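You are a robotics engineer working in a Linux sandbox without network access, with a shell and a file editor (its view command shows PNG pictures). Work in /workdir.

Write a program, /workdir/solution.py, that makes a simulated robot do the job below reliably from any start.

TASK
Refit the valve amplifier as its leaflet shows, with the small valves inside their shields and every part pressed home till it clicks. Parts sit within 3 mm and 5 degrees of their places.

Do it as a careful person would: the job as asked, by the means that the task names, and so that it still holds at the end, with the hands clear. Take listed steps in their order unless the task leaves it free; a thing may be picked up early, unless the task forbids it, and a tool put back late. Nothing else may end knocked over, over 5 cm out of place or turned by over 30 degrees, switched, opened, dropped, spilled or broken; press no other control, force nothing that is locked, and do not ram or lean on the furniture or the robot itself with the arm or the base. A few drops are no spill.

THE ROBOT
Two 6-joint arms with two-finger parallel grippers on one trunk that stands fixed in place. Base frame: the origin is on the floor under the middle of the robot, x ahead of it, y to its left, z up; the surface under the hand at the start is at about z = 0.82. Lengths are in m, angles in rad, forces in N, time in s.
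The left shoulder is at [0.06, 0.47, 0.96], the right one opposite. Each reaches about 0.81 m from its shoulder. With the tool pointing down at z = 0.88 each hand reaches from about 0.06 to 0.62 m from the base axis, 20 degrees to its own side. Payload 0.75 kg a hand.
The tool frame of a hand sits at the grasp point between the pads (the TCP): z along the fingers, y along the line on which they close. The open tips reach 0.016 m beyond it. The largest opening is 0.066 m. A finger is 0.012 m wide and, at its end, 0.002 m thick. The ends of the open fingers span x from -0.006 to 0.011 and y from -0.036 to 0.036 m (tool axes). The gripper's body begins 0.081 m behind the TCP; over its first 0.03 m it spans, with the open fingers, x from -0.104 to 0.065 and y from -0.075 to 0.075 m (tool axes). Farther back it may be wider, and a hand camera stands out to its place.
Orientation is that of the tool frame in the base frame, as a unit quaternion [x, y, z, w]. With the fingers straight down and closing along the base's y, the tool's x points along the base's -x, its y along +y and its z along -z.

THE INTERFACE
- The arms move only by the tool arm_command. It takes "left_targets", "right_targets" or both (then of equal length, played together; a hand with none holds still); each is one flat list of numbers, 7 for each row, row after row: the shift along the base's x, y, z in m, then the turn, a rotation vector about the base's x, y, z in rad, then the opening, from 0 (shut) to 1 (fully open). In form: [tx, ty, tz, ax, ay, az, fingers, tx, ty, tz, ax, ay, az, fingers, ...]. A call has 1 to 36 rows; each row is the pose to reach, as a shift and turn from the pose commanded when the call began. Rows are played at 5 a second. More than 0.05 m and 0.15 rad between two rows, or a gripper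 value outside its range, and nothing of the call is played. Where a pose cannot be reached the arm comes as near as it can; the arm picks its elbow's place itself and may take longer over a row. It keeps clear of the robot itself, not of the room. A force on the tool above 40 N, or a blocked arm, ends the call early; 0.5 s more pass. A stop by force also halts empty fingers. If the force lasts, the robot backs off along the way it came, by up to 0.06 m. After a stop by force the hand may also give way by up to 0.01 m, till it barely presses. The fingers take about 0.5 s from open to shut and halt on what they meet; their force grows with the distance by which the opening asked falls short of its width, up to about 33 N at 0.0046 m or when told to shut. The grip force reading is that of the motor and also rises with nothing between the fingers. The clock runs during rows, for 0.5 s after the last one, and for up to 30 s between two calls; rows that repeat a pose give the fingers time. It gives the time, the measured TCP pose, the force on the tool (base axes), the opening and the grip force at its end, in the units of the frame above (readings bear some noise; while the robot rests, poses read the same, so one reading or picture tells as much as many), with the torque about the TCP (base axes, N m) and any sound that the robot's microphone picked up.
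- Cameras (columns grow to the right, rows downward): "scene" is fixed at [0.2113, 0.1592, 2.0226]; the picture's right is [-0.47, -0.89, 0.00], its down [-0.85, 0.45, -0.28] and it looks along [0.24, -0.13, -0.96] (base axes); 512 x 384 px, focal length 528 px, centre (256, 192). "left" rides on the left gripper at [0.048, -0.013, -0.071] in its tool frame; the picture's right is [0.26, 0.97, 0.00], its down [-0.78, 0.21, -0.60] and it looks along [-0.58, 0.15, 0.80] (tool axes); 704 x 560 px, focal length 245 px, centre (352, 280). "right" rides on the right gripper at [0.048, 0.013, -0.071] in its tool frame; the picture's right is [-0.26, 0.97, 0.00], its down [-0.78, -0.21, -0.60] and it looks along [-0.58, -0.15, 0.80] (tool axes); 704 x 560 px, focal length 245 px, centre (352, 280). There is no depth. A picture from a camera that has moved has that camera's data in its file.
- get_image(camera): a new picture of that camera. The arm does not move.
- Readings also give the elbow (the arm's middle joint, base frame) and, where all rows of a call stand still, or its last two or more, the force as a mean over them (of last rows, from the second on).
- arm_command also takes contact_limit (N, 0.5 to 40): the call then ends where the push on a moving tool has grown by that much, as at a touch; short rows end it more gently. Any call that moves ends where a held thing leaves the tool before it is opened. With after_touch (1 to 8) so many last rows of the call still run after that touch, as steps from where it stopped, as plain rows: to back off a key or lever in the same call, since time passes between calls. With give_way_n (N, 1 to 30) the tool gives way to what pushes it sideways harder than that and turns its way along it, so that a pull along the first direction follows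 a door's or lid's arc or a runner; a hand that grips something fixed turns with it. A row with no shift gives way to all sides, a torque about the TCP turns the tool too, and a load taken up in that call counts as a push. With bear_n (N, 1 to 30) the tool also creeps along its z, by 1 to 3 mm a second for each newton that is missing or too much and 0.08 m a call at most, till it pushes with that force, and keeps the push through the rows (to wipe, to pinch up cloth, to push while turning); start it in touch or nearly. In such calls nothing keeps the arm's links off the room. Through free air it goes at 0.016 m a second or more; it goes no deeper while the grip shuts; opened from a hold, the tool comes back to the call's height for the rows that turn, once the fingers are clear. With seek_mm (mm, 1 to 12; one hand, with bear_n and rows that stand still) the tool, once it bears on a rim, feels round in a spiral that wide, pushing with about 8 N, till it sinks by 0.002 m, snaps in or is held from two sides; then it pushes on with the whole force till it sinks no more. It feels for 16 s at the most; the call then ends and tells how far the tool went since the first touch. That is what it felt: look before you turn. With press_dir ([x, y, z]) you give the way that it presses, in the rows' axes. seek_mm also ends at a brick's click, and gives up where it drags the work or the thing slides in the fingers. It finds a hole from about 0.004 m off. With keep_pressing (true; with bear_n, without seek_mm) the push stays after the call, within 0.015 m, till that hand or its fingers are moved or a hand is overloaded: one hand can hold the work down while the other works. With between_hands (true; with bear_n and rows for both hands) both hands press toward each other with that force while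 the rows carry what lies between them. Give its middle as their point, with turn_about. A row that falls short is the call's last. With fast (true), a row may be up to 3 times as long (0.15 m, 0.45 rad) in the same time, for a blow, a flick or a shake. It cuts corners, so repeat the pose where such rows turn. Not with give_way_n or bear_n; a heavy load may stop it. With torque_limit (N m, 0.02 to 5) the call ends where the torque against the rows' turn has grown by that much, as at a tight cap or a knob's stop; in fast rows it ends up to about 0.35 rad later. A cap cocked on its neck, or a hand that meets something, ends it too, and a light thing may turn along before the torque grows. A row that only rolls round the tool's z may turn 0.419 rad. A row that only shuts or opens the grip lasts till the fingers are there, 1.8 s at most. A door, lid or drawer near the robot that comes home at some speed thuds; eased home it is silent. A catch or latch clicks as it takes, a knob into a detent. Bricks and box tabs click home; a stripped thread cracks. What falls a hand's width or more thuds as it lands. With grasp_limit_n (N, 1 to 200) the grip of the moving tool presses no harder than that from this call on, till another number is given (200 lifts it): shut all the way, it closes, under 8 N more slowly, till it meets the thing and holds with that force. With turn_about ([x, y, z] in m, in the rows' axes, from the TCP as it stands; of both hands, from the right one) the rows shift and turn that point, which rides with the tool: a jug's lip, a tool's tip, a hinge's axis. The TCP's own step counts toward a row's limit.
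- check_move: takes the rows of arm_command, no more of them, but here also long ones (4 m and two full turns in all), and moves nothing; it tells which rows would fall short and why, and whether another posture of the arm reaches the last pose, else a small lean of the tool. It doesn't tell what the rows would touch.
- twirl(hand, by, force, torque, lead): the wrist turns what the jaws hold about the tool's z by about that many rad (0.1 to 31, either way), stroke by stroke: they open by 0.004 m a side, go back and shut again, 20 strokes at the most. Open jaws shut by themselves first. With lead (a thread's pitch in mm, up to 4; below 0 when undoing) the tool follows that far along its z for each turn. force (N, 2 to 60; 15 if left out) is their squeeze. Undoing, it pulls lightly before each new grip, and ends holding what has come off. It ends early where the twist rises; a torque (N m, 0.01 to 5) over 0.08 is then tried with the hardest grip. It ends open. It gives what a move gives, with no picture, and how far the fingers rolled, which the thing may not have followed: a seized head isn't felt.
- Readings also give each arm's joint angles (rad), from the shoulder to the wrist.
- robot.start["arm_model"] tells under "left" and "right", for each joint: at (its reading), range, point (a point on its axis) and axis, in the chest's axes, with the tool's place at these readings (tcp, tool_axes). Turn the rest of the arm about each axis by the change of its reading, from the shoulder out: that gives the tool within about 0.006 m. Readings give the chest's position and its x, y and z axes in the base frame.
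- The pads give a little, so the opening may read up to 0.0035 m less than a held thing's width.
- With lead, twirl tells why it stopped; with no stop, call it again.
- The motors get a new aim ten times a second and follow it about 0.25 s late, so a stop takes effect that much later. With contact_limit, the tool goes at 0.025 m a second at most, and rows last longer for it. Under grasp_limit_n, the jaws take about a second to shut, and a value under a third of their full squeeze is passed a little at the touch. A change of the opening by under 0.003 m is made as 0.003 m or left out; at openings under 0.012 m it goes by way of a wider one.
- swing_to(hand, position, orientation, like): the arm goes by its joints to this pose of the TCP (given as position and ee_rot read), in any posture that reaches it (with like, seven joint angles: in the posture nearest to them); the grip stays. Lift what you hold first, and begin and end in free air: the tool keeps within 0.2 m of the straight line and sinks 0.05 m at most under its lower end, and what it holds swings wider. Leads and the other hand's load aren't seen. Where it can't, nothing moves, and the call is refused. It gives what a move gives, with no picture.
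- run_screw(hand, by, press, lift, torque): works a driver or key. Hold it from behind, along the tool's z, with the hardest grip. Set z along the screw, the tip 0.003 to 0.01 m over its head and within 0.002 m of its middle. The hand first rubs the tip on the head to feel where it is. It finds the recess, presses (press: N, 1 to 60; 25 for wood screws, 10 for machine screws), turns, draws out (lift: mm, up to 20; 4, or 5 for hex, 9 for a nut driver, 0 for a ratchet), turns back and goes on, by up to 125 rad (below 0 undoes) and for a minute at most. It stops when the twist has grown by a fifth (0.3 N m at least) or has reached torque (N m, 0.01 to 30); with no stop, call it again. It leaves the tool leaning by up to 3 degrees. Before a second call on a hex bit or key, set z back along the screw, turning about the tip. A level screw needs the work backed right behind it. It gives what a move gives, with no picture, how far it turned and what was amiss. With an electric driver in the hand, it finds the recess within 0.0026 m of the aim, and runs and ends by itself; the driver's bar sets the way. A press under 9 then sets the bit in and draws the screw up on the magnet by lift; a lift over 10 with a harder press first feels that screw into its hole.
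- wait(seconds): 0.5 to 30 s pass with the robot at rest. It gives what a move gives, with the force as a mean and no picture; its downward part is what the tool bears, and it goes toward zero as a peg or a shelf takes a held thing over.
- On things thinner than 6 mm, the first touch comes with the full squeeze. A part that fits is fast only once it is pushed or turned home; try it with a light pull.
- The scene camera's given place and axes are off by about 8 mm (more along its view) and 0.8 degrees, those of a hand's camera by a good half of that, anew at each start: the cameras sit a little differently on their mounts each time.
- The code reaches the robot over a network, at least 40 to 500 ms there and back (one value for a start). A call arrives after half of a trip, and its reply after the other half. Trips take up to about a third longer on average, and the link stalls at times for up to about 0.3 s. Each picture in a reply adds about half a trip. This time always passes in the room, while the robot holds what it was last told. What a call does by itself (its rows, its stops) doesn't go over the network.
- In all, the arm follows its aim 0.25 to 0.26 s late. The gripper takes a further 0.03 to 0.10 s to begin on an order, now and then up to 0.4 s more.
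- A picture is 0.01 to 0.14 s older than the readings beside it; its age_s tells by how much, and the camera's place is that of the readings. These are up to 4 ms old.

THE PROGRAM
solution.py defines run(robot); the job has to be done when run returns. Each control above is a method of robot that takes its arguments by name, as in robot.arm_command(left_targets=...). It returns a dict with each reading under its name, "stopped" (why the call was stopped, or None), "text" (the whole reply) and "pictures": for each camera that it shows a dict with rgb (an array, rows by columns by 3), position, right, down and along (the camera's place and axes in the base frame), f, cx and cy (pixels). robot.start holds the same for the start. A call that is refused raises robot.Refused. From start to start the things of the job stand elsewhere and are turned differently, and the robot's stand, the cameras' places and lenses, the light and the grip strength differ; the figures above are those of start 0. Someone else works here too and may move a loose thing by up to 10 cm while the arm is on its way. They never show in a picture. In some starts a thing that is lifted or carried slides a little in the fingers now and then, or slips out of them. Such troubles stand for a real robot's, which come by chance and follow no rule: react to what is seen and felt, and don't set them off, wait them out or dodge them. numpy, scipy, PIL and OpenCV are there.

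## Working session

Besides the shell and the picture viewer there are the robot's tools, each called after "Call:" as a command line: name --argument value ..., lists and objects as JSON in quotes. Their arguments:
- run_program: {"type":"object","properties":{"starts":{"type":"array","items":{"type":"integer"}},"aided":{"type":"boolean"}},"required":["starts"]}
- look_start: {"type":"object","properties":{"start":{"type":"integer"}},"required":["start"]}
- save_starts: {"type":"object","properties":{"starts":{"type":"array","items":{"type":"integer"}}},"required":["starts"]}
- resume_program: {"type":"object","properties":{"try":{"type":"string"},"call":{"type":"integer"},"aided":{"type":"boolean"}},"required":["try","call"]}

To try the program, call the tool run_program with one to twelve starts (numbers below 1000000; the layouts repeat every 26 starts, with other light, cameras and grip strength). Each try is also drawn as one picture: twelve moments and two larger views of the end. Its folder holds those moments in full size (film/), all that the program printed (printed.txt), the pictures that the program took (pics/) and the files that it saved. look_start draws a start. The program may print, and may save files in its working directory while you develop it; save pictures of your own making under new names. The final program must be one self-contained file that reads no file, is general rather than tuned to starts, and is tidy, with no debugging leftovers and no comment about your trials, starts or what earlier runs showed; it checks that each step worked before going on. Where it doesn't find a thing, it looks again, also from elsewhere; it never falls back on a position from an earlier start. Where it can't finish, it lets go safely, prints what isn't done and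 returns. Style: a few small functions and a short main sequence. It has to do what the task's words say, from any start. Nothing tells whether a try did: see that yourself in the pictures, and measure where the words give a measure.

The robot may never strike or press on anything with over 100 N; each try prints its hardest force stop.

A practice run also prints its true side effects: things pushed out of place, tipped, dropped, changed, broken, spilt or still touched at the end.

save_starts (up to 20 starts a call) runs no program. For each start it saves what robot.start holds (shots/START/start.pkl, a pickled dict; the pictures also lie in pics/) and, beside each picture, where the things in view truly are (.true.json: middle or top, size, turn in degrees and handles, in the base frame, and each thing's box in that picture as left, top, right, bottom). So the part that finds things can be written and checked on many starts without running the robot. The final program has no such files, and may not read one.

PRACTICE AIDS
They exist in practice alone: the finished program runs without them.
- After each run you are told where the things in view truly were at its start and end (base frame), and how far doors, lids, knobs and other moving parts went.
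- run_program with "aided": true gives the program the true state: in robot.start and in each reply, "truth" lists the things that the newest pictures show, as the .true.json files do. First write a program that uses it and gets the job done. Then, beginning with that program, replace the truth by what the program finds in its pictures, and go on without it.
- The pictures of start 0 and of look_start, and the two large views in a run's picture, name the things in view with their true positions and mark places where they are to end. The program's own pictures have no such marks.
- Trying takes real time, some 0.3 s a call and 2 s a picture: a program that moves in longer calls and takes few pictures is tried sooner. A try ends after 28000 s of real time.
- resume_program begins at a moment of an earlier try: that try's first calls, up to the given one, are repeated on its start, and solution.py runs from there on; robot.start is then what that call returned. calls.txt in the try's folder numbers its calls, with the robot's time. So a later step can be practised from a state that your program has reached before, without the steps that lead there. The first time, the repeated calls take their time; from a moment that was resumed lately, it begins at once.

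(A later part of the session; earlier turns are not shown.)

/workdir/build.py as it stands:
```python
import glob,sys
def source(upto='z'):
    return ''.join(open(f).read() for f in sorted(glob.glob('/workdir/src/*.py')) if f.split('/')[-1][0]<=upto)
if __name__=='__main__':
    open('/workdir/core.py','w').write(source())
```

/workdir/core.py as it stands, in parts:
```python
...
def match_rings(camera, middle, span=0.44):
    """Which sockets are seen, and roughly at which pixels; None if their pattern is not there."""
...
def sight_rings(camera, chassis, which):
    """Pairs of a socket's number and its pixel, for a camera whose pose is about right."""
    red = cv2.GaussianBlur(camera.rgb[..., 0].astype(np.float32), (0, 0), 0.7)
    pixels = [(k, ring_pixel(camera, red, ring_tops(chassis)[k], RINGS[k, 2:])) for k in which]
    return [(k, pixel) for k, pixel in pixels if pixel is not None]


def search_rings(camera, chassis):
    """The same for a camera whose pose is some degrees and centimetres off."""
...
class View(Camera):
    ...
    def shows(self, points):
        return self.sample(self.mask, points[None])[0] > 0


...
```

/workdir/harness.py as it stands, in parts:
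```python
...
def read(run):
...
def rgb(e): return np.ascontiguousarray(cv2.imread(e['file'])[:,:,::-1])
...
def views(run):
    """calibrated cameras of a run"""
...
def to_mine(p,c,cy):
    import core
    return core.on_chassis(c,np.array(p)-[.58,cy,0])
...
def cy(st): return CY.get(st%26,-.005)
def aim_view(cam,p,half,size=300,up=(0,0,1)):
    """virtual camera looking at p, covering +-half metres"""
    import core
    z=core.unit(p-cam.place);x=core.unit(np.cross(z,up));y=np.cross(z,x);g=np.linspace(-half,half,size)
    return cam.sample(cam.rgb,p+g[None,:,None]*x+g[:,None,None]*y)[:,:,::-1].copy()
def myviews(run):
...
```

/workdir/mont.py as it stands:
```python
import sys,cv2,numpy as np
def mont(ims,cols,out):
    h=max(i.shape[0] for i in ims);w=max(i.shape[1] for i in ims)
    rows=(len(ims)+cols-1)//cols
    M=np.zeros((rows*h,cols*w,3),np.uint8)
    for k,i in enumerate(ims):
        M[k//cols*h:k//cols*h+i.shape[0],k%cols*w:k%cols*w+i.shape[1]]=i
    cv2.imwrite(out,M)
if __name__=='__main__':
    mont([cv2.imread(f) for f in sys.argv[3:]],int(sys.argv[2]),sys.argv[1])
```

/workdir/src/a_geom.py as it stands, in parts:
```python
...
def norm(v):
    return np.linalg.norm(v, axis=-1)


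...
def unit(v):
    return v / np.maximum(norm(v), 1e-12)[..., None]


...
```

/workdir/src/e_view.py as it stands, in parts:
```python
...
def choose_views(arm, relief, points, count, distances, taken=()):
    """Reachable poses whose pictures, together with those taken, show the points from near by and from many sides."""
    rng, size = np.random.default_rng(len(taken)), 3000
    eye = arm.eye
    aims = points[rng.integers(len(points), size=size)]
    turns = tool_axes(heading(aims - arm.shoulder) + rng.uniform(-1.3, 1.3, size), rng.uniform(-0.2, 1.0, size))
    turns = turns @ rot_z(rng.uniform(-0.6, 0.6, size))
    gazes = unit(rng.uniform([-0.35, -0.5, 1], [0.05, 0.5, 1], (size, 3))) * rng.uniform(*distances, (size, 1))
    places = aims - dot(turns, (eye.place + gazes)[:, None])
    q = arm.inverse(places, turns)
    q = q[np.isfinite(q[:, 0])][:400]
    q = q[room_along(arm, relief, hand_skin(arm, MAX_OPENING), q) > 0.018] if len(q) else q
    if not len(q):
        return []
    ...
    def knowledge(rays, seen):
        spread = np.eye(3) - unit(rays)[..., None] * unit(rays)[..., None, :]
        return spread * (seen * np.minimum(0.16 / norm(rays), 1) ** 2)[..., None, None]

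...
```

View /workdir/v/a.png

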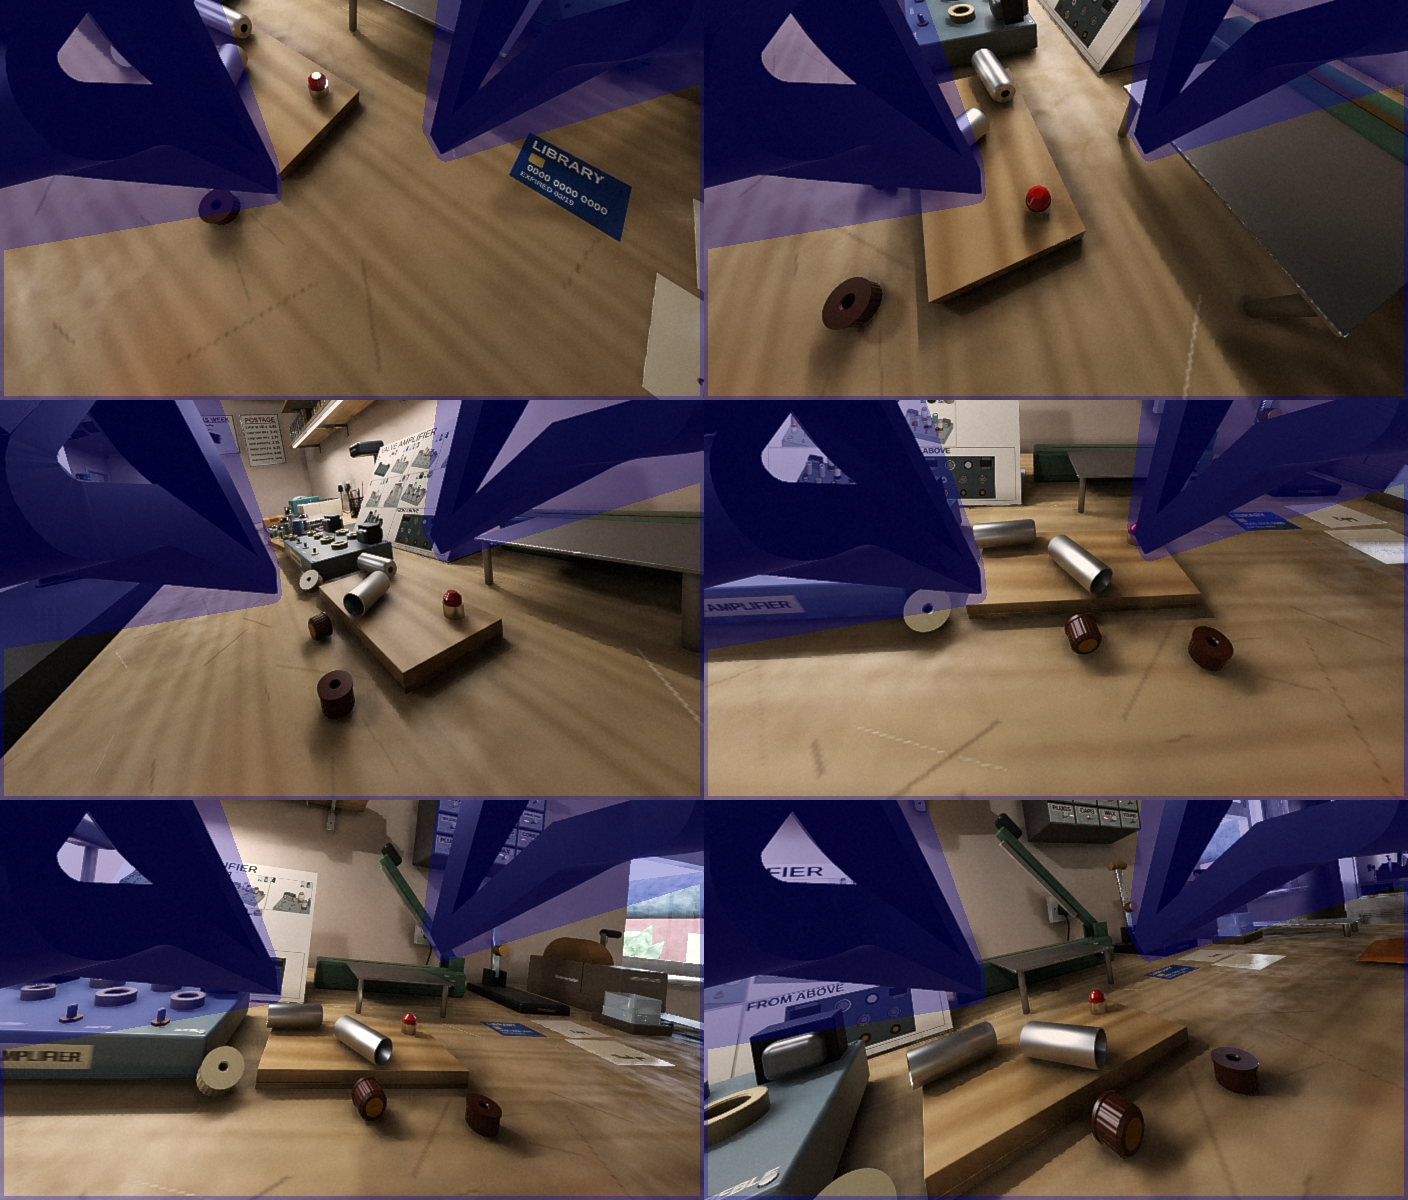

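```bash
cd /workdir; python - <<'E'
s=open('/workdir/src/e_view.py').read()
s=s.replace("rng.uniform(-0.2, 1.0, size)","rng.uniform(-0.2, 0.85, size)")
s=s.replace("(seen * np.minimum(0.16 / norm(rays), 1) ** 2)","(seen * np.minimum(0.16 / norm(rays), 1) ** 2 * unit(rays)[..., 2].clip(0))")
open('/workdir/src/e_view.py','w').write(s)
E
python build.py
```

```text
(no output)
```

Call:
run_program --starts '[52,54,58,63,65,66,67,73,75,76,77]' --aided true

```text
start 52: the program crashed; ended at 7 s after 4 calls; force stops 0; side effects: none; picture: runs/015_start52/film.png
truly, at the start (base frame, m): red-based valve middle [0.566, 0.352, 0.878], turned -82.0 degrees; blue capacitor middle [0.576, 0.28, 0.861], turned -82.0 degrees; black-based valve middle [0.586, 0.209, 0.872], turned -82.0 degrees; black-based valve middle [0.529, 0.201, 0.872], turned -82.0 degrees; small valve middle [0.508, 0.344, 0.858], turned -82.0 degrees; small valve middle [0.519, 0.272, 0.858], turned -82.0 degrees; valve shield middle [0.582, -0.323, 0.852], turned 79.0 degrees; valve shield middle [0.528, -0.414, 0.852], turned 26.0 degrees; red pilot jewel middle [0.481, -0.371, 0.829], turned -123.0 degrees; cream knob middle [0.557, -0.252, 0.847], turned -113.0 degrees; brown knob middle [0.684, -0.256, 0.829], turned 67.0 degrees; brown knob middle [0.545, -0.37, 0.847], turned 157.0 degrees; postal scale power switch middle [0.524, 0.645, 0.851], turned to -10.0 degrees (shut -10.0, open 10.0); amplifier chassis middle [0.58, -0.005, 0.864], turned -90.0 degrees; knob board middle [0.56, -0.329, 0.829], turned -99.0 degrees; postal scale middle [0.65, 0.56, 0.843], turned -90.0 degrees
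truly, at the end (base frame, m): red-based valve middle [0.566, 0.352, 0.878], turned -82.0 degrees; blue capacitor middle [0.576, 0.28, 0.861], turned -82.0 degrees; black-based valve middle [0.586, 0.209, 0.872], turned -82.0 degrees; black-based valve middle [0.529, 0.201, 0.872], turned -82.0 degrees; small valve middle [0.508, 0.344, 0.858], turned -82.0 degrees; small valve middle [0.519, 0.272, 0.858], turned -82.0 degrees; valve shield middle [0.582, -0.323, 0.852], turned 79.0 degrees; valve shield middle [0.528, -0.414, 0.852], turned 26.0 degrees; cream knob middle [0.557, -0.252, 0.847], turned -113.0 degrees; brown knob middle [0.684, -0.256, 0.829], turned 67.0 degrees; postal scale power switch middle [0.524, 0.645, 0.851], turned to -10.0 degrees (shut -10.0, open 10.0); padded envelope middle [0.35, -0.81, 0.827], turned -88.0 degrees; knob board middle [0.56, -0.329, 0.829], turned -99.0 degrees; valve board middle [0.547, 0.276, 0.829], turned -82.0 degrees; thank-you card middle [0.58, -0.71, 0.82], turned -90.0 degrees; postal scale middle [0.65, 0.56, 0.843], turned -90.0 degrees
truly, parts that move: postal scale power switch turns from -10 (shut) to 10 (open) degrees: -10 at the start, -10 to -10 on the way, -10 at the end
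Traceback (most recent call last):
  File "solution.py", line 7, in run
    c,S=calibrate(arms,find_chassis(Camera.of(robot.start['pictures']['scene'])))
        ~~~~~~~~~^^^^^^^^^^^^^^^^^^^^^^^^^^^^^^^^^^^^^^^^^^^^^^^^^^^^^^^^^^^^^^^^
  File "/workdir/core.py", line 445, in calibrate
    q = calibration_view(arm, chassis, *view)
  File "/workdir/core.py", line 425, in calibration_view
    middle = on_chassis(chassis, [0, 0, RING_TOP])
  File "/workdir/core.py", line 295, in on_chassis
    return np.asarray(points) @ rot_z(chassis[2]).T + [chassis[0], chassis[1], 0]
                                      ~~~~~~~^^^
TypeError: 'NoneType' object is not subscriptable

start 54: the program ran to its end; ended at 208 s after 111 calls; force stops 0; side effects: none; picture: runs/015_start54/film.png
truly, at the start (base frame, m): red-based valve middle [0.569, 0.441, 0.878], turned -94.0 degrees; blue capacitor middle [0.564, 0.369, 0.861], turned -94.0 degrees; black-based valve middle [0.559, 0.297, 0.872], turned -94.0 degrees; black-based valve middle [0.501, 0.301, 0.872], turned -94.0 degrees; small valve middle [0.472, 0.483, 0.83], turned -111.0 degrees; small valve middle [0.506, 0.373, 0.858], turned -94.0 degrees; valve shield middle [0.643, -0.085, 0.852], turned 145.0 degrees; valve shield middle [0.616, -0.18, 0.852], turned -132.0 degrees; red pilot jewel middle [0.636, -0.257, 0.846], turned -90.0 degrees; cream knob middle [0.562, -0.226, 0.847], turned 63.0 degrees; brown knob middle [0.621, -0.221, 0.847], turned -8.0 degrees; brown knob middle [0.588, -0.279, 0.847], turned -64.0 degrees; padded envelope middle [0.35, -0.71, 0.827], turned -88.0 degrees; thank-you card middle [0.58, -0.61, 0.82], turned -90.0 degrees; valve board middle [0.535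, 0.371, 0.829], turned -94.0 degrees; parcel middle [0.31, -0.95, 0.845], turned -100.0 degrees
truly, at the end (base frame, m): red-based valve middle [0.569, 0.441, 0.878], turned -94.0 degrees; blue capacitor middle [0.564, 0.369, 0.861], turned -94.0 degrees; black-based valve middle [0.559, 0.297, 0.872], turned -94.0 degrees; black-based valve middle [0.501, 0.301, 0.872], turned -94.0 degrees; small valve middle [0.472, 0.483, 0.83], turned -111.0 degrees; small valve middle [0.506, 0.373, 0.858], turned -94.0 degrees; valve shield middle [0.643, -0.085, 0.852], turned 145.0 degrees; valve shield middle [0.616, -0.18, 0.852], turned -132.0 degrees; red pilot jewel middle [0.636, -0.257, 0.846], turned -90.0 degrees; cream knob middle [0.562, -0.226, 0.847], turned 63.0 degrees; brown knob middle [0.621, -0.221, 0.847], turned -8.0 degrees; brown knob middle [0.588, -0.279, 0.847], turned -64.0 degrees; padded envelope middle [0.35, -0.71, 0.827], turned -88.0 degrees; postal scale tare button middle [0.525, 0.58, 0.849], slid to -0.0 (shut 0.0, open 0.003); valve board middle [0.535, 0.371, 0.829], turned -94.0 degrees; thank-you card middle [0.58, -0.61, 0.82], turned -90.0 degrees
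truly, parts that move: postal scale tare button slides from 0 (shut) to 3 (open) mm: -0 at the start, -0 to -0 on the way, -0 at the end; barcode scanner power switch turns from -10 (shut) to 10 (open) degrees: -10 at the start, -10 to -10 on the way, -10 at the end; impulse sealer arm turns from -48 (shut) to 0 (open) degrees: -48 at the start, -48 to -48 on the way, -48 at the end; postal scale power switch turns from -10 (shut) to 10 (open) degrees: -10 at the start, -10 to -10 on the way, -10 at the end; impulse sealer timer dial turns from 0 (shut) to 120 (open) degrees: 0 at the start, 0 to 0 on the way, 0 at the end
16 51 197.7153401374817

start 58: the program ran to its end; ended at 206 s after 107 calls; force stops 0; side effects: none; picture: runs/015_start58/film.png
truly, at the start (base frame, m): red-based valve middle [0.594, 0.342, 0.878], turned -90.0 degrees; blue capacitor middle [0.594, 0.27, 0.861], turned -90.0 degrees; black-based valve middle [0.594, 0.198, 0.872], turned -90.0 degrees; black-based valve middle [0.441, 0.173, 0.835], turned -88.0 degrees; small valve middle [0.536, 0.342, 0.858], turned -90.0 degrees; small valve middle [0.492, 0.379, 0.83], turned 157.0 degrees; valve shield middle [0.626, -0.205, 0.852], turned -95.0 degrees; valve shield middle [0.58, -0.267, 0.852], turned -1.0 degrees; red pilot jewel middle [0.55, -0.398, 0.829], turned -94.0 degrees; cream knob middle [0.561, -0.172, 0.835], turned -179.0 degrees; brown knob middle [0.558, -0.318, 0.847], turned 80.0 degrees; brown knob middle [0.578, -0.357, 0.847], turned -90.0 degrees; postal scale power switch middle [0.525, 0.645, 0.851], turned to -10.0 degrees (shut -10.0, open 10.0); amplifier chassis middle [0.58, -0.005, 0.864], turned -90.0 degrees; postal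 scale middle [0.65, 0.56, 0.843], turned -90.0 degrees; knob board middle [0.607, -0.285, 0.829], turned -90.0 degrees
truly, at the end (base frame, m): red-based valve middle [0.594, 0.342, 0.878], turned -90.0 degrees; blue capacitor middle [0.594, 0.27, 0.861], turned -90.0 degrees; black-based valve middle [0.594, 0.198, 0.872], turned -90.0 degrees; black-based valve middle [0.441, 0.173, 0.835], turned -88.0 degrees; small valve middle [0.536, 0.342, 0.858], turned -90.0 degrees; small valve middle [0.492, 0.379, 0.83], turned 157.0 degrees; valve shield middle [0.626, -0.205, 0.852], turned -95.0 degrees; valve shield middle [0.58, -0.267, 0.852], turned -1.0 degrees; red pilot jewel middle [0.55, -0.398, 0.829], turned -94.0 degrees; cream knob middle [0.561, -0.172, 0.835], turned -179.0 degrees; brown knob middle [0.558, -0.318, 0.847], turned 80.0 degrees; brown knob middle [0.578, -0.357, 0.847], turned -90.0 degrees; postal scale tare button middle [0.525, 0.48, 0.849], slid to -0.0 (shut 0.0, open 0.003); postal scale power switch middle [0.525, 0.645, 0.851], turned to -10.0 degrees (shut -10.0, open 10.0); padded envelope middle [0.35, -0.81, 0.827], turned -88.0 degrees; thank-you card middle [0.58, -0.71, 0.82], turned -90.0 degrees
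truly, parts that move: postal scale power switch turns from -10 (shut) to 10 (open) degrees: -10 at the start, -10 to -10 on the way, -10 at the end; barcode scanner power switch turns from -10 (shut) to 10 (open) degrees: -10 at the start, -10 to -10 on the way, -10 at the end; postal scale tare button slides from 0 (shut) to 3 (open) mm: -0 at the start, -0 to -0 on the way, -0 at the end; impulse sealer arm turns from -48 (shut) to 0 (open) degrees: -48 at the start, -48 to -48 on the way, -48 at the end; impulse sealer timer dial turns from 0 (shut) to 120 (open) degrees: 0 at the start, 0 to 0 on the way, 0 at the end
16 49 186.84637188911438

start 63: the program ran to its end; ended at 220 s after 107 calls; force stops 0; side effects: none; picture: runs/015_start63/film.png
truly, at the start (base frame, m): red-based valve middle [0.595, 0.364, 0.878], turned -99.0 degrees; blue capacitor middle [0.583, 0.293, 0.861], turned -99.0 degrees; black-based valve middle [0.571, 0.222, 0.872], turned -99.0 degrees; black-based valve middle [0.514, 0.231, 0.872], turned -99.0 degrees; small valve middle [0.506, 0.41, 0.83], turned 156.0 degrees; small valve middle [0.526, 0.302, 0.858], turned -99.0 degrees; valve shield middle [0.576, -0.211, 0.87], turned -66.0 degrees; valve shield middle [0.625, -0.325, 0.852], turned -169.0 degrees; red pilot jewel middle [0.616, -0.403, 0.829], turned 98.0 degrees; cream knob middle [0.53, -0.249, 0.847], turned 151.0 degrees; brown knob middle [0.667, -0.41, 0.829], turned 80.0 degrees; brown knob middle [0.532, -0.409, 0.829], turned -105.0 degrees; padded envelope middle [0.35, -0.81, 0.827], turned -88.0 degrees; valve board middle [0.554, 0.298, 0.829], turned -99.0 degrees; amplifier chassis middle [0.58, -0.005, 0.864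], turned -90.0 degrees; thank-you card middle [0.58, -0.71, 0.82], turned -90.0 degrees
truly, at the end (base frame, m): red-based valve middle [0.595, 0.364, 0.878], turned -99.0 degrees; blue capacitor middle [0.583, 0.293, 0.861], turned -99.0 degrees; black-based valve middle [0.571, 0.222, 0.872], turned -99.0 degrees; black-based valve middle [0.514, 0.231, 0.872], turned -99.0 degrees; small valve middle [0.506, 0.41, 0.83], turned 156.0 degrees; small valve middle [0.526, 0.302, 0.858], turned -99.0 degrees; valve shield middle [0.576, -0.211, 0.87], turned -66.0 degrees; valve shield middle [0.625, -0.325, 0.852], turned -169.0 degrees; red pilot jewel middle [0.616, -0.403, 0.829], turned 98.0 degrees; cream knob middle [0.53, -0.249, 0.847], turned 151.0 degrees; brown knob middle [0.667, -0.41, 0.829], turned 80.0 degrees; brown knob middle [0.532, -0.409, 0.829], turned -105.0 degrees; postal scale tare button middle [0.525, 0.48, 0.849], slid to -0.0 (shut 0.0, open 0.003); postal scale power switch middle [0.525, 0.645, 0.851], turned to -10.0 degrees (shut -10.0, open 10.0); padded envelope middle [0.35, -0.81, 0.827], turned -88.0 degrees; valve board middle [0.554, 0.298, 0.829], turned -99.0 degrees
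truly, parts that move: postal scale tare button slides from 0 (shut) to 3 (open) mm: -0 at the start, -0 to -0 on the way, -0 at the end; postal scale power switch turns from -10 (shut) to 10 (open) degrees: -10 at the start, -10 to -10 on the way, -10 at the end; barcode scanner power switch turns from -10 (shut) to 10 (open) degrees: -10 at the start, -10 to -10 on the way, -10 at the end; impulse sealer timer dial turns from 0 (shut) to 120 (open) degrees: 0 at the start, 0 to 0 on the way, 0 at the end; impulse sealer arm turns from -48 (shut) to 0 (open) degrees: -48 at the start, -48 to -48 on the way, -48 at the end
16 49 200.91211009025574

start 65: the program ran to its end; ended at 191 s after 91 calls; force stops 0; side effects: none; picture: runs/015_start65/film.png
truly, at the start (base frame, m): red-based valve middle [0.566, 0.262, 0.878], turned -92.0 degrees; blue capacitor middle [0.563, 0.19, 0.861], turned -92.0 degrees; black-based valve middle [0.56, 0.118, 0.872], turned -92.0 degrees; black-based valve middle [0.502, 0.121, 0.872], turned -92.0 degrees; small valve middle [0.508, 0.265, 0.858], turned -92.0 degrees; small valve middle [0.505, 0.193, 0.858], turned -92.0 degrees; valve shield middle [0.638, -0.297, 0.852], turned 125.0 degrees; valve shield middle [0.628, -0.408, 0.852], turned -173.0 degrees; red pilot jewel middle [0.636, -0.456, 0.846], turned -86.0 degrees; cream knob middle [0.505, -0.276, 0.829], turned 168.0 degrees; brown knob middle [0.554, -0.427, 0.847], turned 135.0 degrees; brown knob middle [0.603, -0.54, 0.829], turned 111.0 degrees; valve board middle [0.534, 0.191, 0.829], turned -92.0 degrees; padded envelope middle [0.35, -0.91, 0.827], turned -88.0 degrees; postal scale tare button middle [0.525, 0.38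, 0.849], slid to -0.0 (shut 0.0, open 0.003); amplifier chassis middle [0.58, -0.105, 0.864], turned -90.0 degrees
truly, at the end (base frame, m): red-based valve middle [0.566, 0.262, 0.878], turned -92.0 degrees; blue capacitor middle [0.563, 0.19, 0.861], turned -92.0 degrees; black-based valve middle [0.56, 0.118, 0.872], turned -92.0 degrees; black-based valve middle [0.502, 0.121, 0.872], turned -92.0 degrees; small valve middle [0.508, 0.265, 0.858], turned -92.0 degrees; small valve middle [0.505, 0.193, 0.858], turned -92.0 degrees; valve shield middle [0.638, -0.297, 0.852], turned 125.0 degrees; valve shield middle [0.628, -0.408, 0.852], turned -173.0 degrees; red pilot jewel middle [0.636, -0.456, 0.846], turned -86.0 degrees; cream knob middle [0.505, -0.276, 0.829], turned 168.0 degrees; brown knob middle [0.554, -0.427, 0.847], turned 135.0 degrees; brown knob middle [0.603, -0.54, 0.829], turned 111.0 degrees; postal scale power switch middle [0.525, 0.545, 0.851], turned to -10.0 degrees (shut -10.0, open 10.0); postal scale tare button middle [0.525, 0.38, 0.849], slid to -0.0 (shut 0.0, open 0.003); knob board middle [0.602, -0.386, 0.829], turned -86.0 degrees
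truly, parts that move: postal scale tare button slides from 0 (shut) to 3 (open) mm: -0 at the start, -0 to -0 on the way, -0 at the end; postal scale power switch turns from -10 (shut) to 10 (open) degrees: -10 at the start, -10 to -10 on the way, -10 at the end; barcode scanner power switch turns from -10 (shut) to 10 (open) degrees: -10 at the start, -10 to -10 on the way, -10 at the end; impulse sealer arm turns from -48 (shut) to 0 (open) degrees: -48 at the start, -48 to -48 on the way, -48 at the end; impulse sealer timer dial turns from 0 (shut) to 120 (open) degrees: 0 at the start, 0 to 0 on the way, 0 at the end
12 41 171.63089632987976

start 66: the program ran to its end; ended at 228 s after 113 calls; force stops 0; side effects: none; picture: runs/015_start66/film.png
truly, at the start (base frame, m): red-based valve middle [0.594, 0.242, 0.878], turned -90.0 degrees; blue capacitor middle [0.594, 0.17, 0.861], turned -90.0 degrees; black-based valve middle [0.594, 0.098, 0.872], turned -90.0 degrees; black-based valve middle [0.472, 0.082, 0.835], turned -172.0 degrees; small valve middle [0.536, 0.242, 0.858], turned -90.0 degrees; small valve middle [0.536, 0.17, 0.858], turned -90.0 degrees; valve shield middle [0.637, -0.296, 0.852], turned -114.0 degrees; valve shield middle [0.604, -0.386, 0.87], turned -101.0 degrees; red pilot jewel middle [0.59, -0.457, 0.846], turned -101.0 degrees; cream knob middle [0.525, -0.262, 0.835], turned 86.0 degrees; brown knob middle [0.554, -0.406, 0.847], turned -89.0 degrees; brown knob middle [0.526, -0.353, 0.847], turned 102.0 degrees; padded envelope middle [0.35, -0.91, 0.827], turned -88.0 degrees; postal scale power switch middle [0.525, 0.545, 0.851], turned to -10.0 degrees (shut -10.0, open 10.0);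 thank-you card middle [0.58, -0.81, 0.82], turned -90.0 degrees; postal scale tare button middle [0.525, 0.38, 0.849], slid to -0.0 (shut 0.0, open 0.003)
truly, at the end (base frame, m): red-based valve middle [0.594, 0.242, 0.878], turned -90.0 degrees; blue capacitor middle [0.594, 0.17, 0.861], turned -90.0 degrees; black-based valve middle [0.594, 0.098, 0.872], turned -90.0 degrees; black-based valve middle [0.472, 0.082, 0.835], turned -172.0 degrees; small valve middle [0.536, 0.242, 0.858], turned -90.0 degrees; small valve middle [0.536, 0.17, 0.858], turned -90.0 degrees; valve shield middle [0.637, -0.296, 0.852], turned -114.0 degrees; valve shield middle [0.604, -0.386, 0.87], turned -101.0 degrees; red pilot jewel middle [0.59, -0.457, 0.846], turned -101.0 degrees; cream knob middle [0.525, -0.262, 0.835], turned 86.0 degrees; brown knob middle [0.554, -0.406, 0.847], turned -89.0 degrees; brown knob middle [0.526, -0.353, 0.847], turned 102.0 degrees; postal scale power switch middle [0.525, 0.545, 0.851], turned to -10.0 degrees (shut -10.0, open 10.0); postal scale tare button middle [0.525, 0.38, 0.849], slid to -0.0 (shut 0.0, open 0.003); knob board middle [0.576, -0.38, 0.829], turned -101.0 degrees; postal scale middle [0.65, 0.46, 0.843], turned -90.0 degrees
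truly, parts that move: postal scale power switch turns from -10 (shut) to 10 (open) degrees: -10 at the start, -10 to -10 on the way, -10 at the end; postal scale tare button slides from 0 (shut) to 3 (open) mm: -0 at the start, -0 to -0 on the way, -0 at the end; barcode scanner power switch turns from -10 (shut) to 10 (open) degrees: -10 at the start, -10 to -10 on the way, -10 at the end; impulse sealer arm turns from -48 (shut) to 0 (open) degrees: -48 at the start, -48 to -48 on the way, -48 at the end; impulse sealer timer dial turns from 0 (shut) to 120 (open) degrees: 0 at the start, 0 to 0 on the way, 0 at the end
15 52 212.17895817756653

start 67: the program ran to its end; ended at 191 s after 103 calls; force stops 0; side effects: none; picture: runs/015_start67/film.png
truly, at the start (base frame, m): red-based valve middle [0.596, 0.355, 0.878], turned -88.0 degrees; blue capacitor middle [0.599, 0.283, 0.861], turned -88.0 degrees; black-based valve middle [0.602, 0.211, 0.872], turned -88.0 degrees; black-based valve middle [0.544, 0.209, 0.872], turned -88.0 degrees; small valve middle [0.538, 0.353, 0.858], turned -88.0 degrees; small valve middle [0.494, 0.268, 0.83], turned -90.0 degrees; valve shield middle [0.596, -0.213, 0.87], turned -93.0 degrees; valve shield middle [0.566, -0.285, 0.852], turned -168.0 degrees; red pilot jewel middle [0.588, -0.357, 0.846], turned -93.0 degrees; cream knob middle [0.485, -0.262, 0.835], turned 64.0 degrees; brown knob middle [0.556, -0.399, 0.832], turned 5.0 degrees; brown knob middle [0.454, -0.349, 0.829], turned -97.0 degrees; knob board middle [0.563, -0.283, 0.829], turned -93.0 degrees; amplifier chassis middle [0.58, -0.005, 0.864], turned -90.0 degrees; valve board middle [0.57, 0.282, 0.829],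 turned -88.0 degrees
truly, at the end (base frame, m): red-based valve middle [0.596, 0.355, 0.878], turned -88.0 degrees; blue capacitor middle [0.599, 0.283, 0.861], turned -88.0 degrees; black-based valve middle [0.602, 0.211, 0.872], turned -88.0 degrees; black-based valve middle [0.544, 0.209, 0.872], turned -88.0 degrees; small valve middle [0.538, 0.353, 0.858], turned -88.0 degrees; small valve middle [0.494, 0.268, 0.83], turned -90.0 degrees; valve shield middle [0.596, -0.213, 0.87], turned -93.0 degrees; valve shield middle [0.566, -0.285, 0.852], turned -168.0 degrees; red pilot jewel middle [0.588, -0.357, 0.846], turned -93.0 degrees; cream knob middle [0.485, -0.262, 0.835], turned 64.0 degrees; brown knob middle [0.556, -0.399, 0.832], turned 5.0 degrees; brown knob middle [0.454, -0.349, 0.829], turned -97.0 degrees; postal scale tare button middle [0.525, 0.48, 0.849], slid to -0.0 (shut 0.0, open 0.003); padded envelope middle [0.35, -0.81, 0.827], turned -88.0 degrees; knob board middle [0.563, -0.283, 0.829], turned -93.0 degrees; valve board middle [0.57, 0.282, 0.829], turned -88.0 degrees
truly, parts that move: postal scale tare button slides from 0 (shut) to 3 (open) mm: -0 at the start, -0 to -0 on the way, -0 at the end; postal scale power switch turns from -10 (shut) to 10 (open) degrees: -10 at the start, -10 to -10 on the way, -10 at the end; barcode scanner power switch turns from -10 (shut) to 10 (open) degrees: -10 at the start, -10 to -10 on the way, -10 at the end; impulse sealer arm turns from -48 (shut) to 0 (open) degrees: -48 at the start, -48 to -48 on the way, -48 at the end; impulse sealer timer dial turns from 0 (shut) to 120 (open) degrees: 0 at the start, 0 to 0 on the way, 0 at the end
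16 47 176.89089131355286

start 73: the program crashed; ended at 7 s after 4 calls; force stops 0; side effects: none; picture: runs/015_start73/film.png
truly, at the start (base frame, m): red-based valve middle [0.564, 0.347, 0.878], turned -91.0 degrees; blue capacitor middle [0.562, 0.275, 0.861], turned -91.0 degrees; black-based valve middle [0.56, 0.203, 0.872], turned -91.0 degrees; black-based valve middle [0.502, 0.204, 0.872], turned -91.0 degrees; small valve middle [0.506, 0.348, 0.858], turned -91.0 degrees; small valve middle [0.504, 0.276, 0.858], turned -91.0 degrees; valve shield middle [0.657, -0.192, 0.852], turned 27.0 degrees; valve shield middle [0.644, -0.319, 0.852], turned 124.0 degrees; red pilot jewel middle [0.575, -0.405, 0.829], turned 87.0 degrees; cream knob middle [0.594, -0.233, 0.847], turned -70.0 degrees; brown knob middle [0.566, -0.319, 0.847], turned 100.0 degrees; brown knob middle [0.578, -0.357, 0.847], turned -90.0 degrees; postal scale power switch middle [0.524, 0.645, 0.851], turned to -10.0 degrees (shut -10.0, open 10.0); amplifier chassis middle [0.58, -0.005, 0.864], turned -90.0 degrees; postal scale tare button middle [0.525, 0.48, 0.849], slid to -0.0 (shut 0.0, open 0.003); knob board middle [0.607, -0.285, 0.829], turned -90.0 degrees
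truly, at the end (base frame, m): red-based valve middle [0.564, 0.347, 0.878], turned -91.0 degrees; blue capacitor middle [0.562, 0.275, 0.861], turned -91.0 degrees; black-based valve middle [0.56, 0.203, 0.872], turned -91.0 degrees; black-based valve middle [0.502, 0.204, 0.872], turned -91.0 degrees; small valve middle [0.506, 0.348, 0.858], turned -91.0 degrees; small valve middle [0.504, 0.276, 0.858], turned -91.0 degrees; valve shield middle [0.657, -0.192, 0.852], turned 27.0 degrees; valve shield middle [0.644, -0.319, 0.852], turned 124.0 degrees; red pilot jewel middle [0.575, -0.405, 0.829], turned 87.0 degrees; cream knob middle [0.594, -0.233, 0.847], turned -70.0 degrees; brown knob middle [0.566, -0.319, 0.847], turned 100.0 degrees; brown knob middle [0.578, -0.357, 0.847], turned -90.0 degrees; postal scale tare button middle [0.525, 0.48, 0.849], slid to -0.0 (shut 0.0, open 0.003); postal scale power switch middle [0.524, 0.645, 0.851], turned to -10.0 degrees (shut -10.0, open 10.0); padded envelope middle [0.35, -0.81, 0.827], turned -88.0 degrees; valve board middle [0.533, 0.275, 0.829], turned -91.0 degrees
truly, parts that move: postal scale power switch turns from -10 (shut) to 10 (open) degrees: -10 at the start, -10 to -10 on the way, -10 at the end; postal scale tare button slides from 0 (shut) to 3 (open) mm: -0 at the start, -0 to -0 on the way, -0 at the end
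Traceback (most recent call last):
  File "solution.py", line 7, in run
    c,S=calibrate(arms,find_chassis(Camera.of(robot.start['pictures']['scene'])))
        ~~~~~~~~~^^^^^^^^^^^^^^^^^^^^^^^^^^^^^^^^^^^^^^^^^^^^^^^^^^^^^^^^^^^^^^^^
  File "/workdir/core.py", line 445, in calibrate
    q = calibration_view(arm, chassis, *view)
  File "/workdir/core.py", line 425, in calibration_view
    middle = on_chassis(chassis, [0, 0, RING_TOP])
  File "/workdir/core.py", line 295, in on_chassis
    return np.asarray(points) @ rot_z(chassis[2]).T + [chassis[0], chassis[1], 0]
                                      ~~~~~~~^^^
TypeError: 'NoneType' object is not subscriptable

start 75: the program ran to its end; ended at 223 s after 119 calls; force stops 0; side effects: none; picture: runs/015_start75/film.png
truly, at the start (base frame, m): red-based valve middle [0.563, 0.322, 0.878], turned -79.0 degrees; blue capacitor middle [0.577, 0.252, 0.861], turned -79.0 degrees; black-based valve middle [0.591, 0.181, 0.872], turned -79.0 degrees; black-based valve middle [0.535, 0.17, 0.872], turned -79.0 degrees; small valve middle [0.506, 0.311, 0.858], turned -79.0 degrees; small valve middle [0.52, 0.24, 0.858], turned -79.0 degrees; valve shield middle [0.612, -0.34, 0.852], turned 108.0 degrees; valve shield middle [0.44, -0.411, 0.834], turned 173.0 degrees; red pilot jewel middle [0.532, -0.46, 0.829], turned -177.0 degrees; cream knob middle [0.531, -0.262, 0.835], turned 98.0 degrees; brown knob middle [0.484, -0.341, 0.829], turned -14.0 degrees; brown knob middle [0.61, -0.516, 0.829], turned -107.0 degrees; postal scale power switch middle [0.525, 0.595, 0.851], turned to -10.0 degrees (shut -10.0, open 10.0); postal scale tare button middle [0.525, 0.43, 0.849], slid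 to -0.0 (shut 0.0, open 0.003); amplifier chassis middle [0.58, -0.055, 0.864], turned -90.0 degrees; postal scale middle [0.65, 0.51, 0.843], turned -90.0 degrees
truly, at the end (base frame, m): red-based valve middle [0.563, 0.322, 0.878], turned -79.0 degrees; blue capacitor middle [0.577, 0.252, 0.861], turned -79.0 degrees; black-based valve middle [0.591, 0.181, 0.872], turned -79.0 degrees; black-based valve middle [0.535, 0.17, 0.872], turned -79.0 degrees; small valve middle [0.506, 0.311, 0.858], turned -79.0 degrees; small valve middle [0.52, 0.24, 0.858], turned -79.0 degrees; valve shield middle [0.612, -0.34, 0.852], turned 108.0 degrees; valve shield middle [0.44, -0.411, 0.834], turned 173.0 degrees; red pilot jewel middle [0.532, -0.46, 0.829], turned -177.0 degrees; cream knob middle [0.531, -0.262, 0.835], turned 98.0 degrees; brown knob middle [0.484, -0.341, 0.829], turned -14.0 degrees; brown knob middle [0.61, -0.516, 0.829], turned -107.0 degrees; postal scale tare button middle [0.525, 0.43, 0.849], slid to -0.0 (shut 0.0, open 0.003); postal scale power switch middle [0.525, 0.595, 0.851], turned to -10.0 degrees (shut -10.0, open 10.0); knob board middle [0.608, -0.36, 0.829], turned -91.0 degrees; padded envelope middle [0.35, -0.86, 0.827], turned -88.0 degrees
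truly, parts that move: postal scale power switch turns from -10 (shut) to 10 (open) degrees: -10 at the start, -10 to -10 on the way, -10 at the end; postal scale tare button slides from 0 (shut) to 3 (open) mm: -0 at the start, -0 to -0 on the way, -0 at the end; barcode scanner power switch turns from -10 (shut) to 10 (open) degrees: -10 at the start, -10 to -10 on the way, -10 at the end; impulse sealer arm turns from -48 (shut) to 0 (open) degrees: -48 at the start, -48 to -48 on the way, -48 at the end; impulse sealer timer dial turns from 0 (shut) to 120 (open) degrees: 0 at the start, 0 to 0 on the way, 0 at the end
16 55 208.16229605674744

start 76: the program ran to its end; ended at 199 s after 99 calls; force stops 0; side effects: none; picture: runs/015_start76/film.png
truly, at the start (base frame, m): red-based valve middle [0.594, 0.342, 0.878], turned -90.0 degrees; blue capacitor middle [0.594, 0.27, 0.861], turned -90.0 degrees; black-based valve middle [0.594, 0.198, 0.872], turned -90.0 degrees; black-based valve middle [0.536, 0.198, 0.872], turned -90.0 degrees; small valve middle [0.536, 0.342, 0.858], turned -90.0 degrees; small valve middle [0.507, 0.388, 0.83], turned 103.0 degrees; valve shield middle [0.679, -0.162, 0.834], turned 87.0 degrees; valve shield middle [0.636, -0.285, 0.87], turned -90.0 degrees; red pilot jewel middle [0.636, -0.357, 0.846], turned -90.0 degrees; cream knob middle [0.578, -0.213, 0.847], turned -90.0 degrees; brown knob middle [0.578, -0.285, 0.847], turned -90.0 degrees; brown knob middle [0.504, -0.375, 0.829], turned -76.0 degrees; padded envelope middle [0.35, -0.81, 0.827], turned -88.0 degrees; thank-you card middle [0.58, -0.71, 0.82], turned -90.0 degrees; postal scale power switch middle [0.524, 0.645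, 0.851], turned to -10.0 degrees (shut -10.0, open 10.0); thank-you card middle [0.665, -0.73, 0.82], turned -85.0 degrees
truly, at the end (base frame, m): red-based valve middle [0.594, 0.342, 0.878], turned -90.0 degrees; blue capacitor middle [0.594, 0.27, 0.861], turned -90.0 degrees; black-based valve middle [0.594, 0.198, 0.872], turned -90.0 degrees; black-based valve middle [0.536, 0.198, 0.872], turned -90.0 degrees; small valve middle [0.536, 0.342, 0.858], turned -90.0 degrees; small valve middle [0.507, 0.388, 0.83], turned 103.0 degrees; valve shield middle [0.679, -0.162, 0.834], turned 87.0 degrees; valve shield middle [0.636, -0.285, 0.87], turned -90.0 degrees; red pilot jewel middle [0.636, -0.357, 0.846], turned -90.0 degrees; cream knob middle [0.578, -0.213, 0.847], turned -90.0 degrees; brown knob middle [0.578, -0.285, 0.847], turned -90.0 degrees; brown knob middle [0.504, -0.375, 0.829], turned -76.0 degrees; postal scale tare button middle [0.525, 0.48, 0.849], slid to -0.0 (shut 0.0, open 0.003); padded envelope middle [0.35, -0.81, 0.827], turned -88.0 degrees; thank-you card middle [0.58, -0.71, 0.82], turned -90.0 degrees
truly, parts that move: postal scale power switch turns from -10 (shut) to 10 (open) degrees: -10 at the start, -10 to -10 on the way, -10 at the end; barcode scanner power switch turns from -10 (shut) to 10 (open) degrees: -10 at the start, -10 to -10 on the way, -10 at the end; impulse sealer arm turns from -48 (shut) to 0 (open) degrees: -48 at the start, -48 to -48 on the way, -48 at the end; postal scale tare button slides from 0 (shut) to 3 (open) mm: -0 at the start, -0 to -0 on the way, -0 at the end; impulse sealer timer dial turns from 0 (shut) to 120 (open) degrees: 0 at the start, 0 to 0 on the way, 0 at the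 end
16 45 181.91758346557617

start 77: the program ran to its end; ended at 165 s after 83 calls; force stops 0; side effects: none; picture: runs/015_start77/film.png
truly, at the start (base frame, m): red-based valve middle [0.566, 0.229, 0.878], turned -90.0 degrees; blue capacitor middle [0.566, 0.157, 0.861], turned -90.0 degrees; black-based valve middle [0.566, 0.085, 0.872], turned -90.0 degrees; black-based valve middle [0.508, 0.085, 0.872], turned -90.0 degrees; small valve middle [0.541, 0.29, 0.83], turned 173.0 degrees; small valve middle [0.508, 0.157, 0.858], turned -90.0 degrees; valve shield middle [0.556, -0.263, 0.834], turned 89.0 degrees; valve shield middle [0.636, -0.385, 0.87], turned -90.0 degrees; red pilot jewel middle [0.636, -0.457, 0.846], turned -90.0 degrees; cream knob middle [0.571, -0.336, 0.847], turned -150.0 degrees; brown knob middle [0.573, -0.395, 0.847], turned 136.0 degrees; brown knob middle [0.577, -0.478, 0.847], turned -5.0 degrees; padded envelope middle [0.35, -0.91, 0.827], turned -88.0 degrees; postal scale power switch middle [0.524, 0.545, 0.851], turned to -10.0 degrees (shut -10.0, open 10.0); thank-you card middle [0.58, -0.81, 0.82], turned -90.0 degrees; postal scale tare button middle [0.525, 0.38, 0.849], slid to -0.0 (shut 0.0, open 0.003)
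truly, at the end (base frame, m): red-based valve middle [0.566, 0.229, 0.878], turned -90.0 degrees; blue capacitor middle [0.566, 0.157, 0.861], turned -90.0 degrees; black-based valve middle [0.566, 0.085, 0.872], turned -90.0 degrees; black-based valve middle [0.508, 0.085, 0.872], turned -90.0 degrees; small valve middle [0.541, 0.29, 0.83], turned 173.0 degrees; small valve middle [0.508, 0.157, 0.858], turned -90.0 degrees; valve shield middle [0.556, -0.263, 0.834], turned 89.0 degrees; valve shield middle [0.636, -0.385, 0.87], turned -90.0 degrees; red pilot jewel middle [0.636, -0.457, 0.846], turned -90.0 degrees; cream knob middle [0.571, -0.336, 0.847], turned -150.0 degrees; brown knob middle [0.573, -0.395, 0.847], turned 136.0 degrees; brown knob middle [0.577, -0.478, 0.847], turned -5.0 degrees; postal scale power switch middle [0.524, 0.545, 0.851], turned to -10.0 degrees (shut -10.0, open 10.0); postal scale tare button middle [0.525, 0.38, 0.849], slid to -0.0 (shut 0.0, open 0.003); knob board middle [0.607, -0.385, 0.829], turned -90.0 degrees; postal scale middle [0.65, 0.46, 0.843], turned -90.0 degrees
truly, parts that move: postal scale power switch turns from -10 (shut) to 10 (open) degrees: -10 at the start, -10 to -10 on the way, -10 at the end; postal scale tare button slides from 0 (shut) to 3 (open) mm: -0 at the start, -0 to -0 on the way, -0 at the end; barcode scanner power switch turns from -10 (shut) to 10 (open) degrees: -10 at the start, -10 to -10 on the way, -10 at the end; impulse sealer arm turns from -48 (shut) to 0 (open) degrees: -48 at the start, -48 to -48 on the way, -48 at the end; impulse sealer timer dial turns from 0 (shut) to 120 (open) degrees: 0 at the start, 0 to 0 on the way, 0 at the end
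12 37 146.21835684776306
```

```bash
cd /workdir; cat > t.py <<'E'
from harness import *
from core import *
from mont import mont
ims=[cv2.imread(f'runs/015_start{s}/pics/000_scene.png') for s in (52,73)]
for run in ['015_start65','015_start77','015_start66']:
    V=views(run);c=V[0]['c'];print(run,c)
    for i,v in enumerate(V[:16]):
        if v['tag']: break
        r=search_rings(v['raw'],c);m=match_rings(v['raw'],c)
        print(v['h'][0],len(r),None if m is None else m[0].sum(),len(sight_rings(v['cam'],c,range(7))),end=' | ')
        if len(r)<4 and len(ims)<6: ims.append(cv2.resize(v['raw'].rgb[:400][::-1,::-1,::-1],None,fx=.72,fy=.72))
    print()
mont(ims,3,'v/a.png')
E
python t.py
```

```text
015_start65 [ 0.58 -0.11 -0.01]
l 7 7 7 | l 6 6 7 | l 7 7 7 | l 7 7 7 | l 7 7 7 | l 7 7 7 | l 7 7 7 | l 7 7 7 | r 6 6 6 | r 6 7 6 | r 6 6 6 | r 6 7 6 | 
015_start77 [ 0.58 -0.11 -0.01]
l 6 6 7 | l 6 6 7 | l 6 6 6 | l 6 6 7 | l 6 6 7 | l 7 7 7 | l 0 None 7 | l 0 None 7 | r 7 7 7 | r 7 7 7 | r 7 7 7 | r 7 7 7 | r 7 7 7 | r 7 7 7 | 
015_start66 [ 0.58 -0.1   0.01]
l 7 7 7 | l 7 7 7 | l 7 7 7 | l 7 7 7 | l 7 7 7 | l 7 7 7 | l 7 7 7 | l 7 7 7 | r 7 7 7 | r 6 6 6 | r 6 7 6 | r 7 7 7 | r 6 7 7 | r 7 7 7 | r 7 7 7 | 
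```

View /workdir/v/a.png

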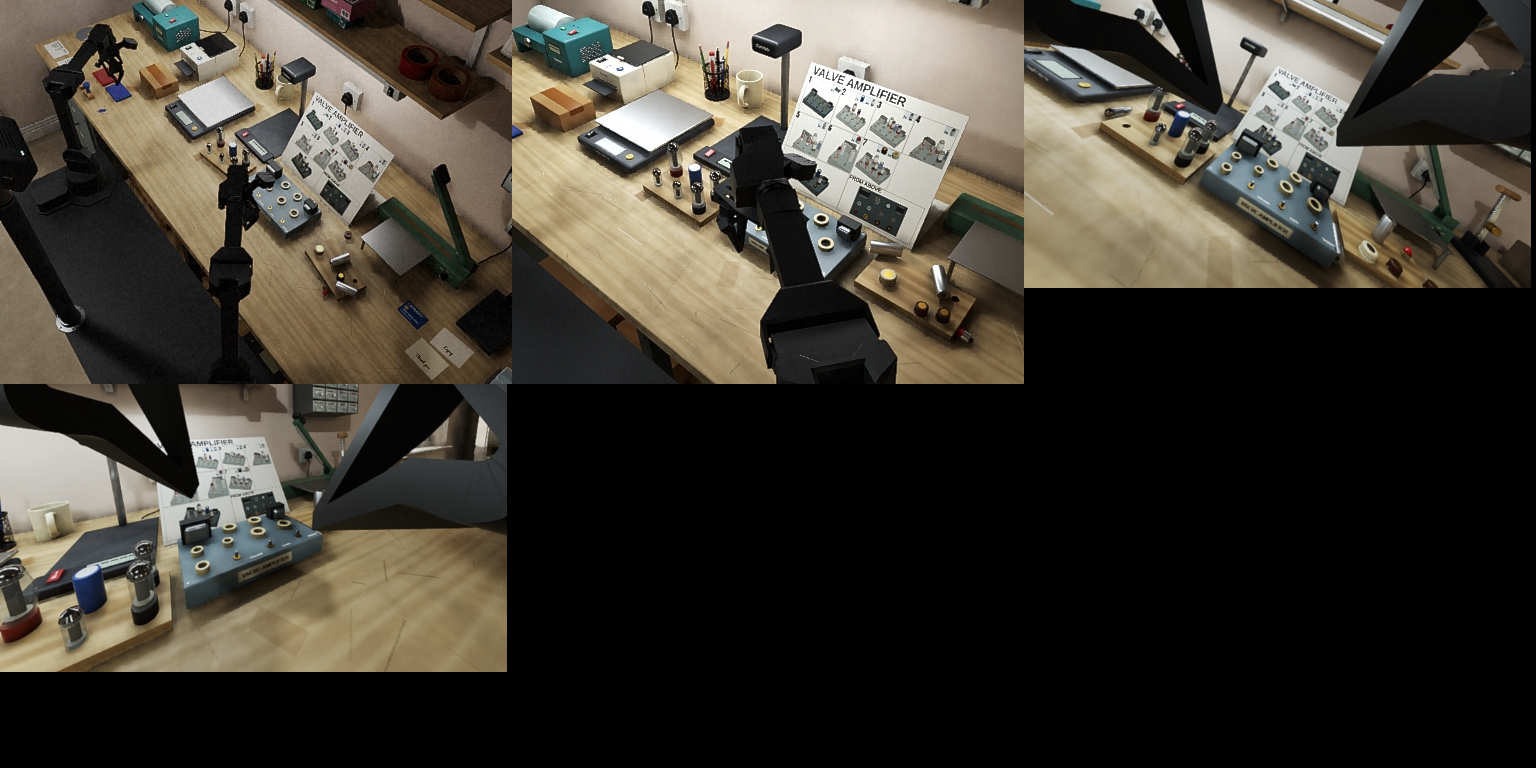

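```bash
cd /workdir; cat > data.py <<'E'
from harness import *
import core,os
RUNS=['014_start53','014_start57']+[f'015_start{s}' for s in (54,58,63,65,66,67,75,76,77)]
NAMES=['red-based valve','blue capacitor','black-based valve','small valve','valve shield','red pilot jewel','cream knob','brown knob']
def truth(run):
    """true parts and boards of a run, in the calibrated frame"""
    st=int(run.split('start')[1]);L=read(run);c=[e for e in L if e['kind']=='cal'][-1]['c'];T={}
    for e in L:
        for t in (e.get('r',{}).get('truth') or []):
            if 'size' in t and (t['name'] in NAMES or 'board' in t['name']):
                k=[k for k in T if k[0]==t['name'] and np.linalg.norm(np.array(k[1])-t['centre'])<.006]
                if not k: T[(t['name'],tuple(t['centre']))]=dict(t,p=to_mine(t['centre'],c,cy(st)))
    return list(T.values())
E
cat > t.py <<'E'
from data import *
from mont import mont
rng=np.random.default_rng(0);G={}
for run in RUNS:
    V=[v for v in myviews(run) if v['tag'] is not None and v['h']!='scene'];T=truth(run)
    for t in T:
        if t['name'] not in NAMES: continue
        W=[v for v in V if v['view'].shows(t['p']+np.array([[0,0,.01],[.03,0,0],[-.03,0,0],[0,.03,0],[0,-.03,0]])).all() and np.linalg.norm(v['cam'].place-t['p'])<.26]
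        half=max(t['size'])*.62+.004
        for v in W: G.setdefault((t['name'],t['tilt']>5),[]).append(aim_view(v['cam'],t['p'],half,130))
ims=[]
for k in [('red-based valve',0),('black-based valve',1),('small valve',0),('small valve',1),('valve shield',0),('valve shield',1),('red pilot jewel',1),('cream knob',1),('brown knob',1)]:
    ims+=[G[k][i] for i in rng.choice(len(G[k]),12,replace=len(G[k])<12)]
mont(ims,12,'v/a.png')
E
python t.py
```

```text
(no output)
```

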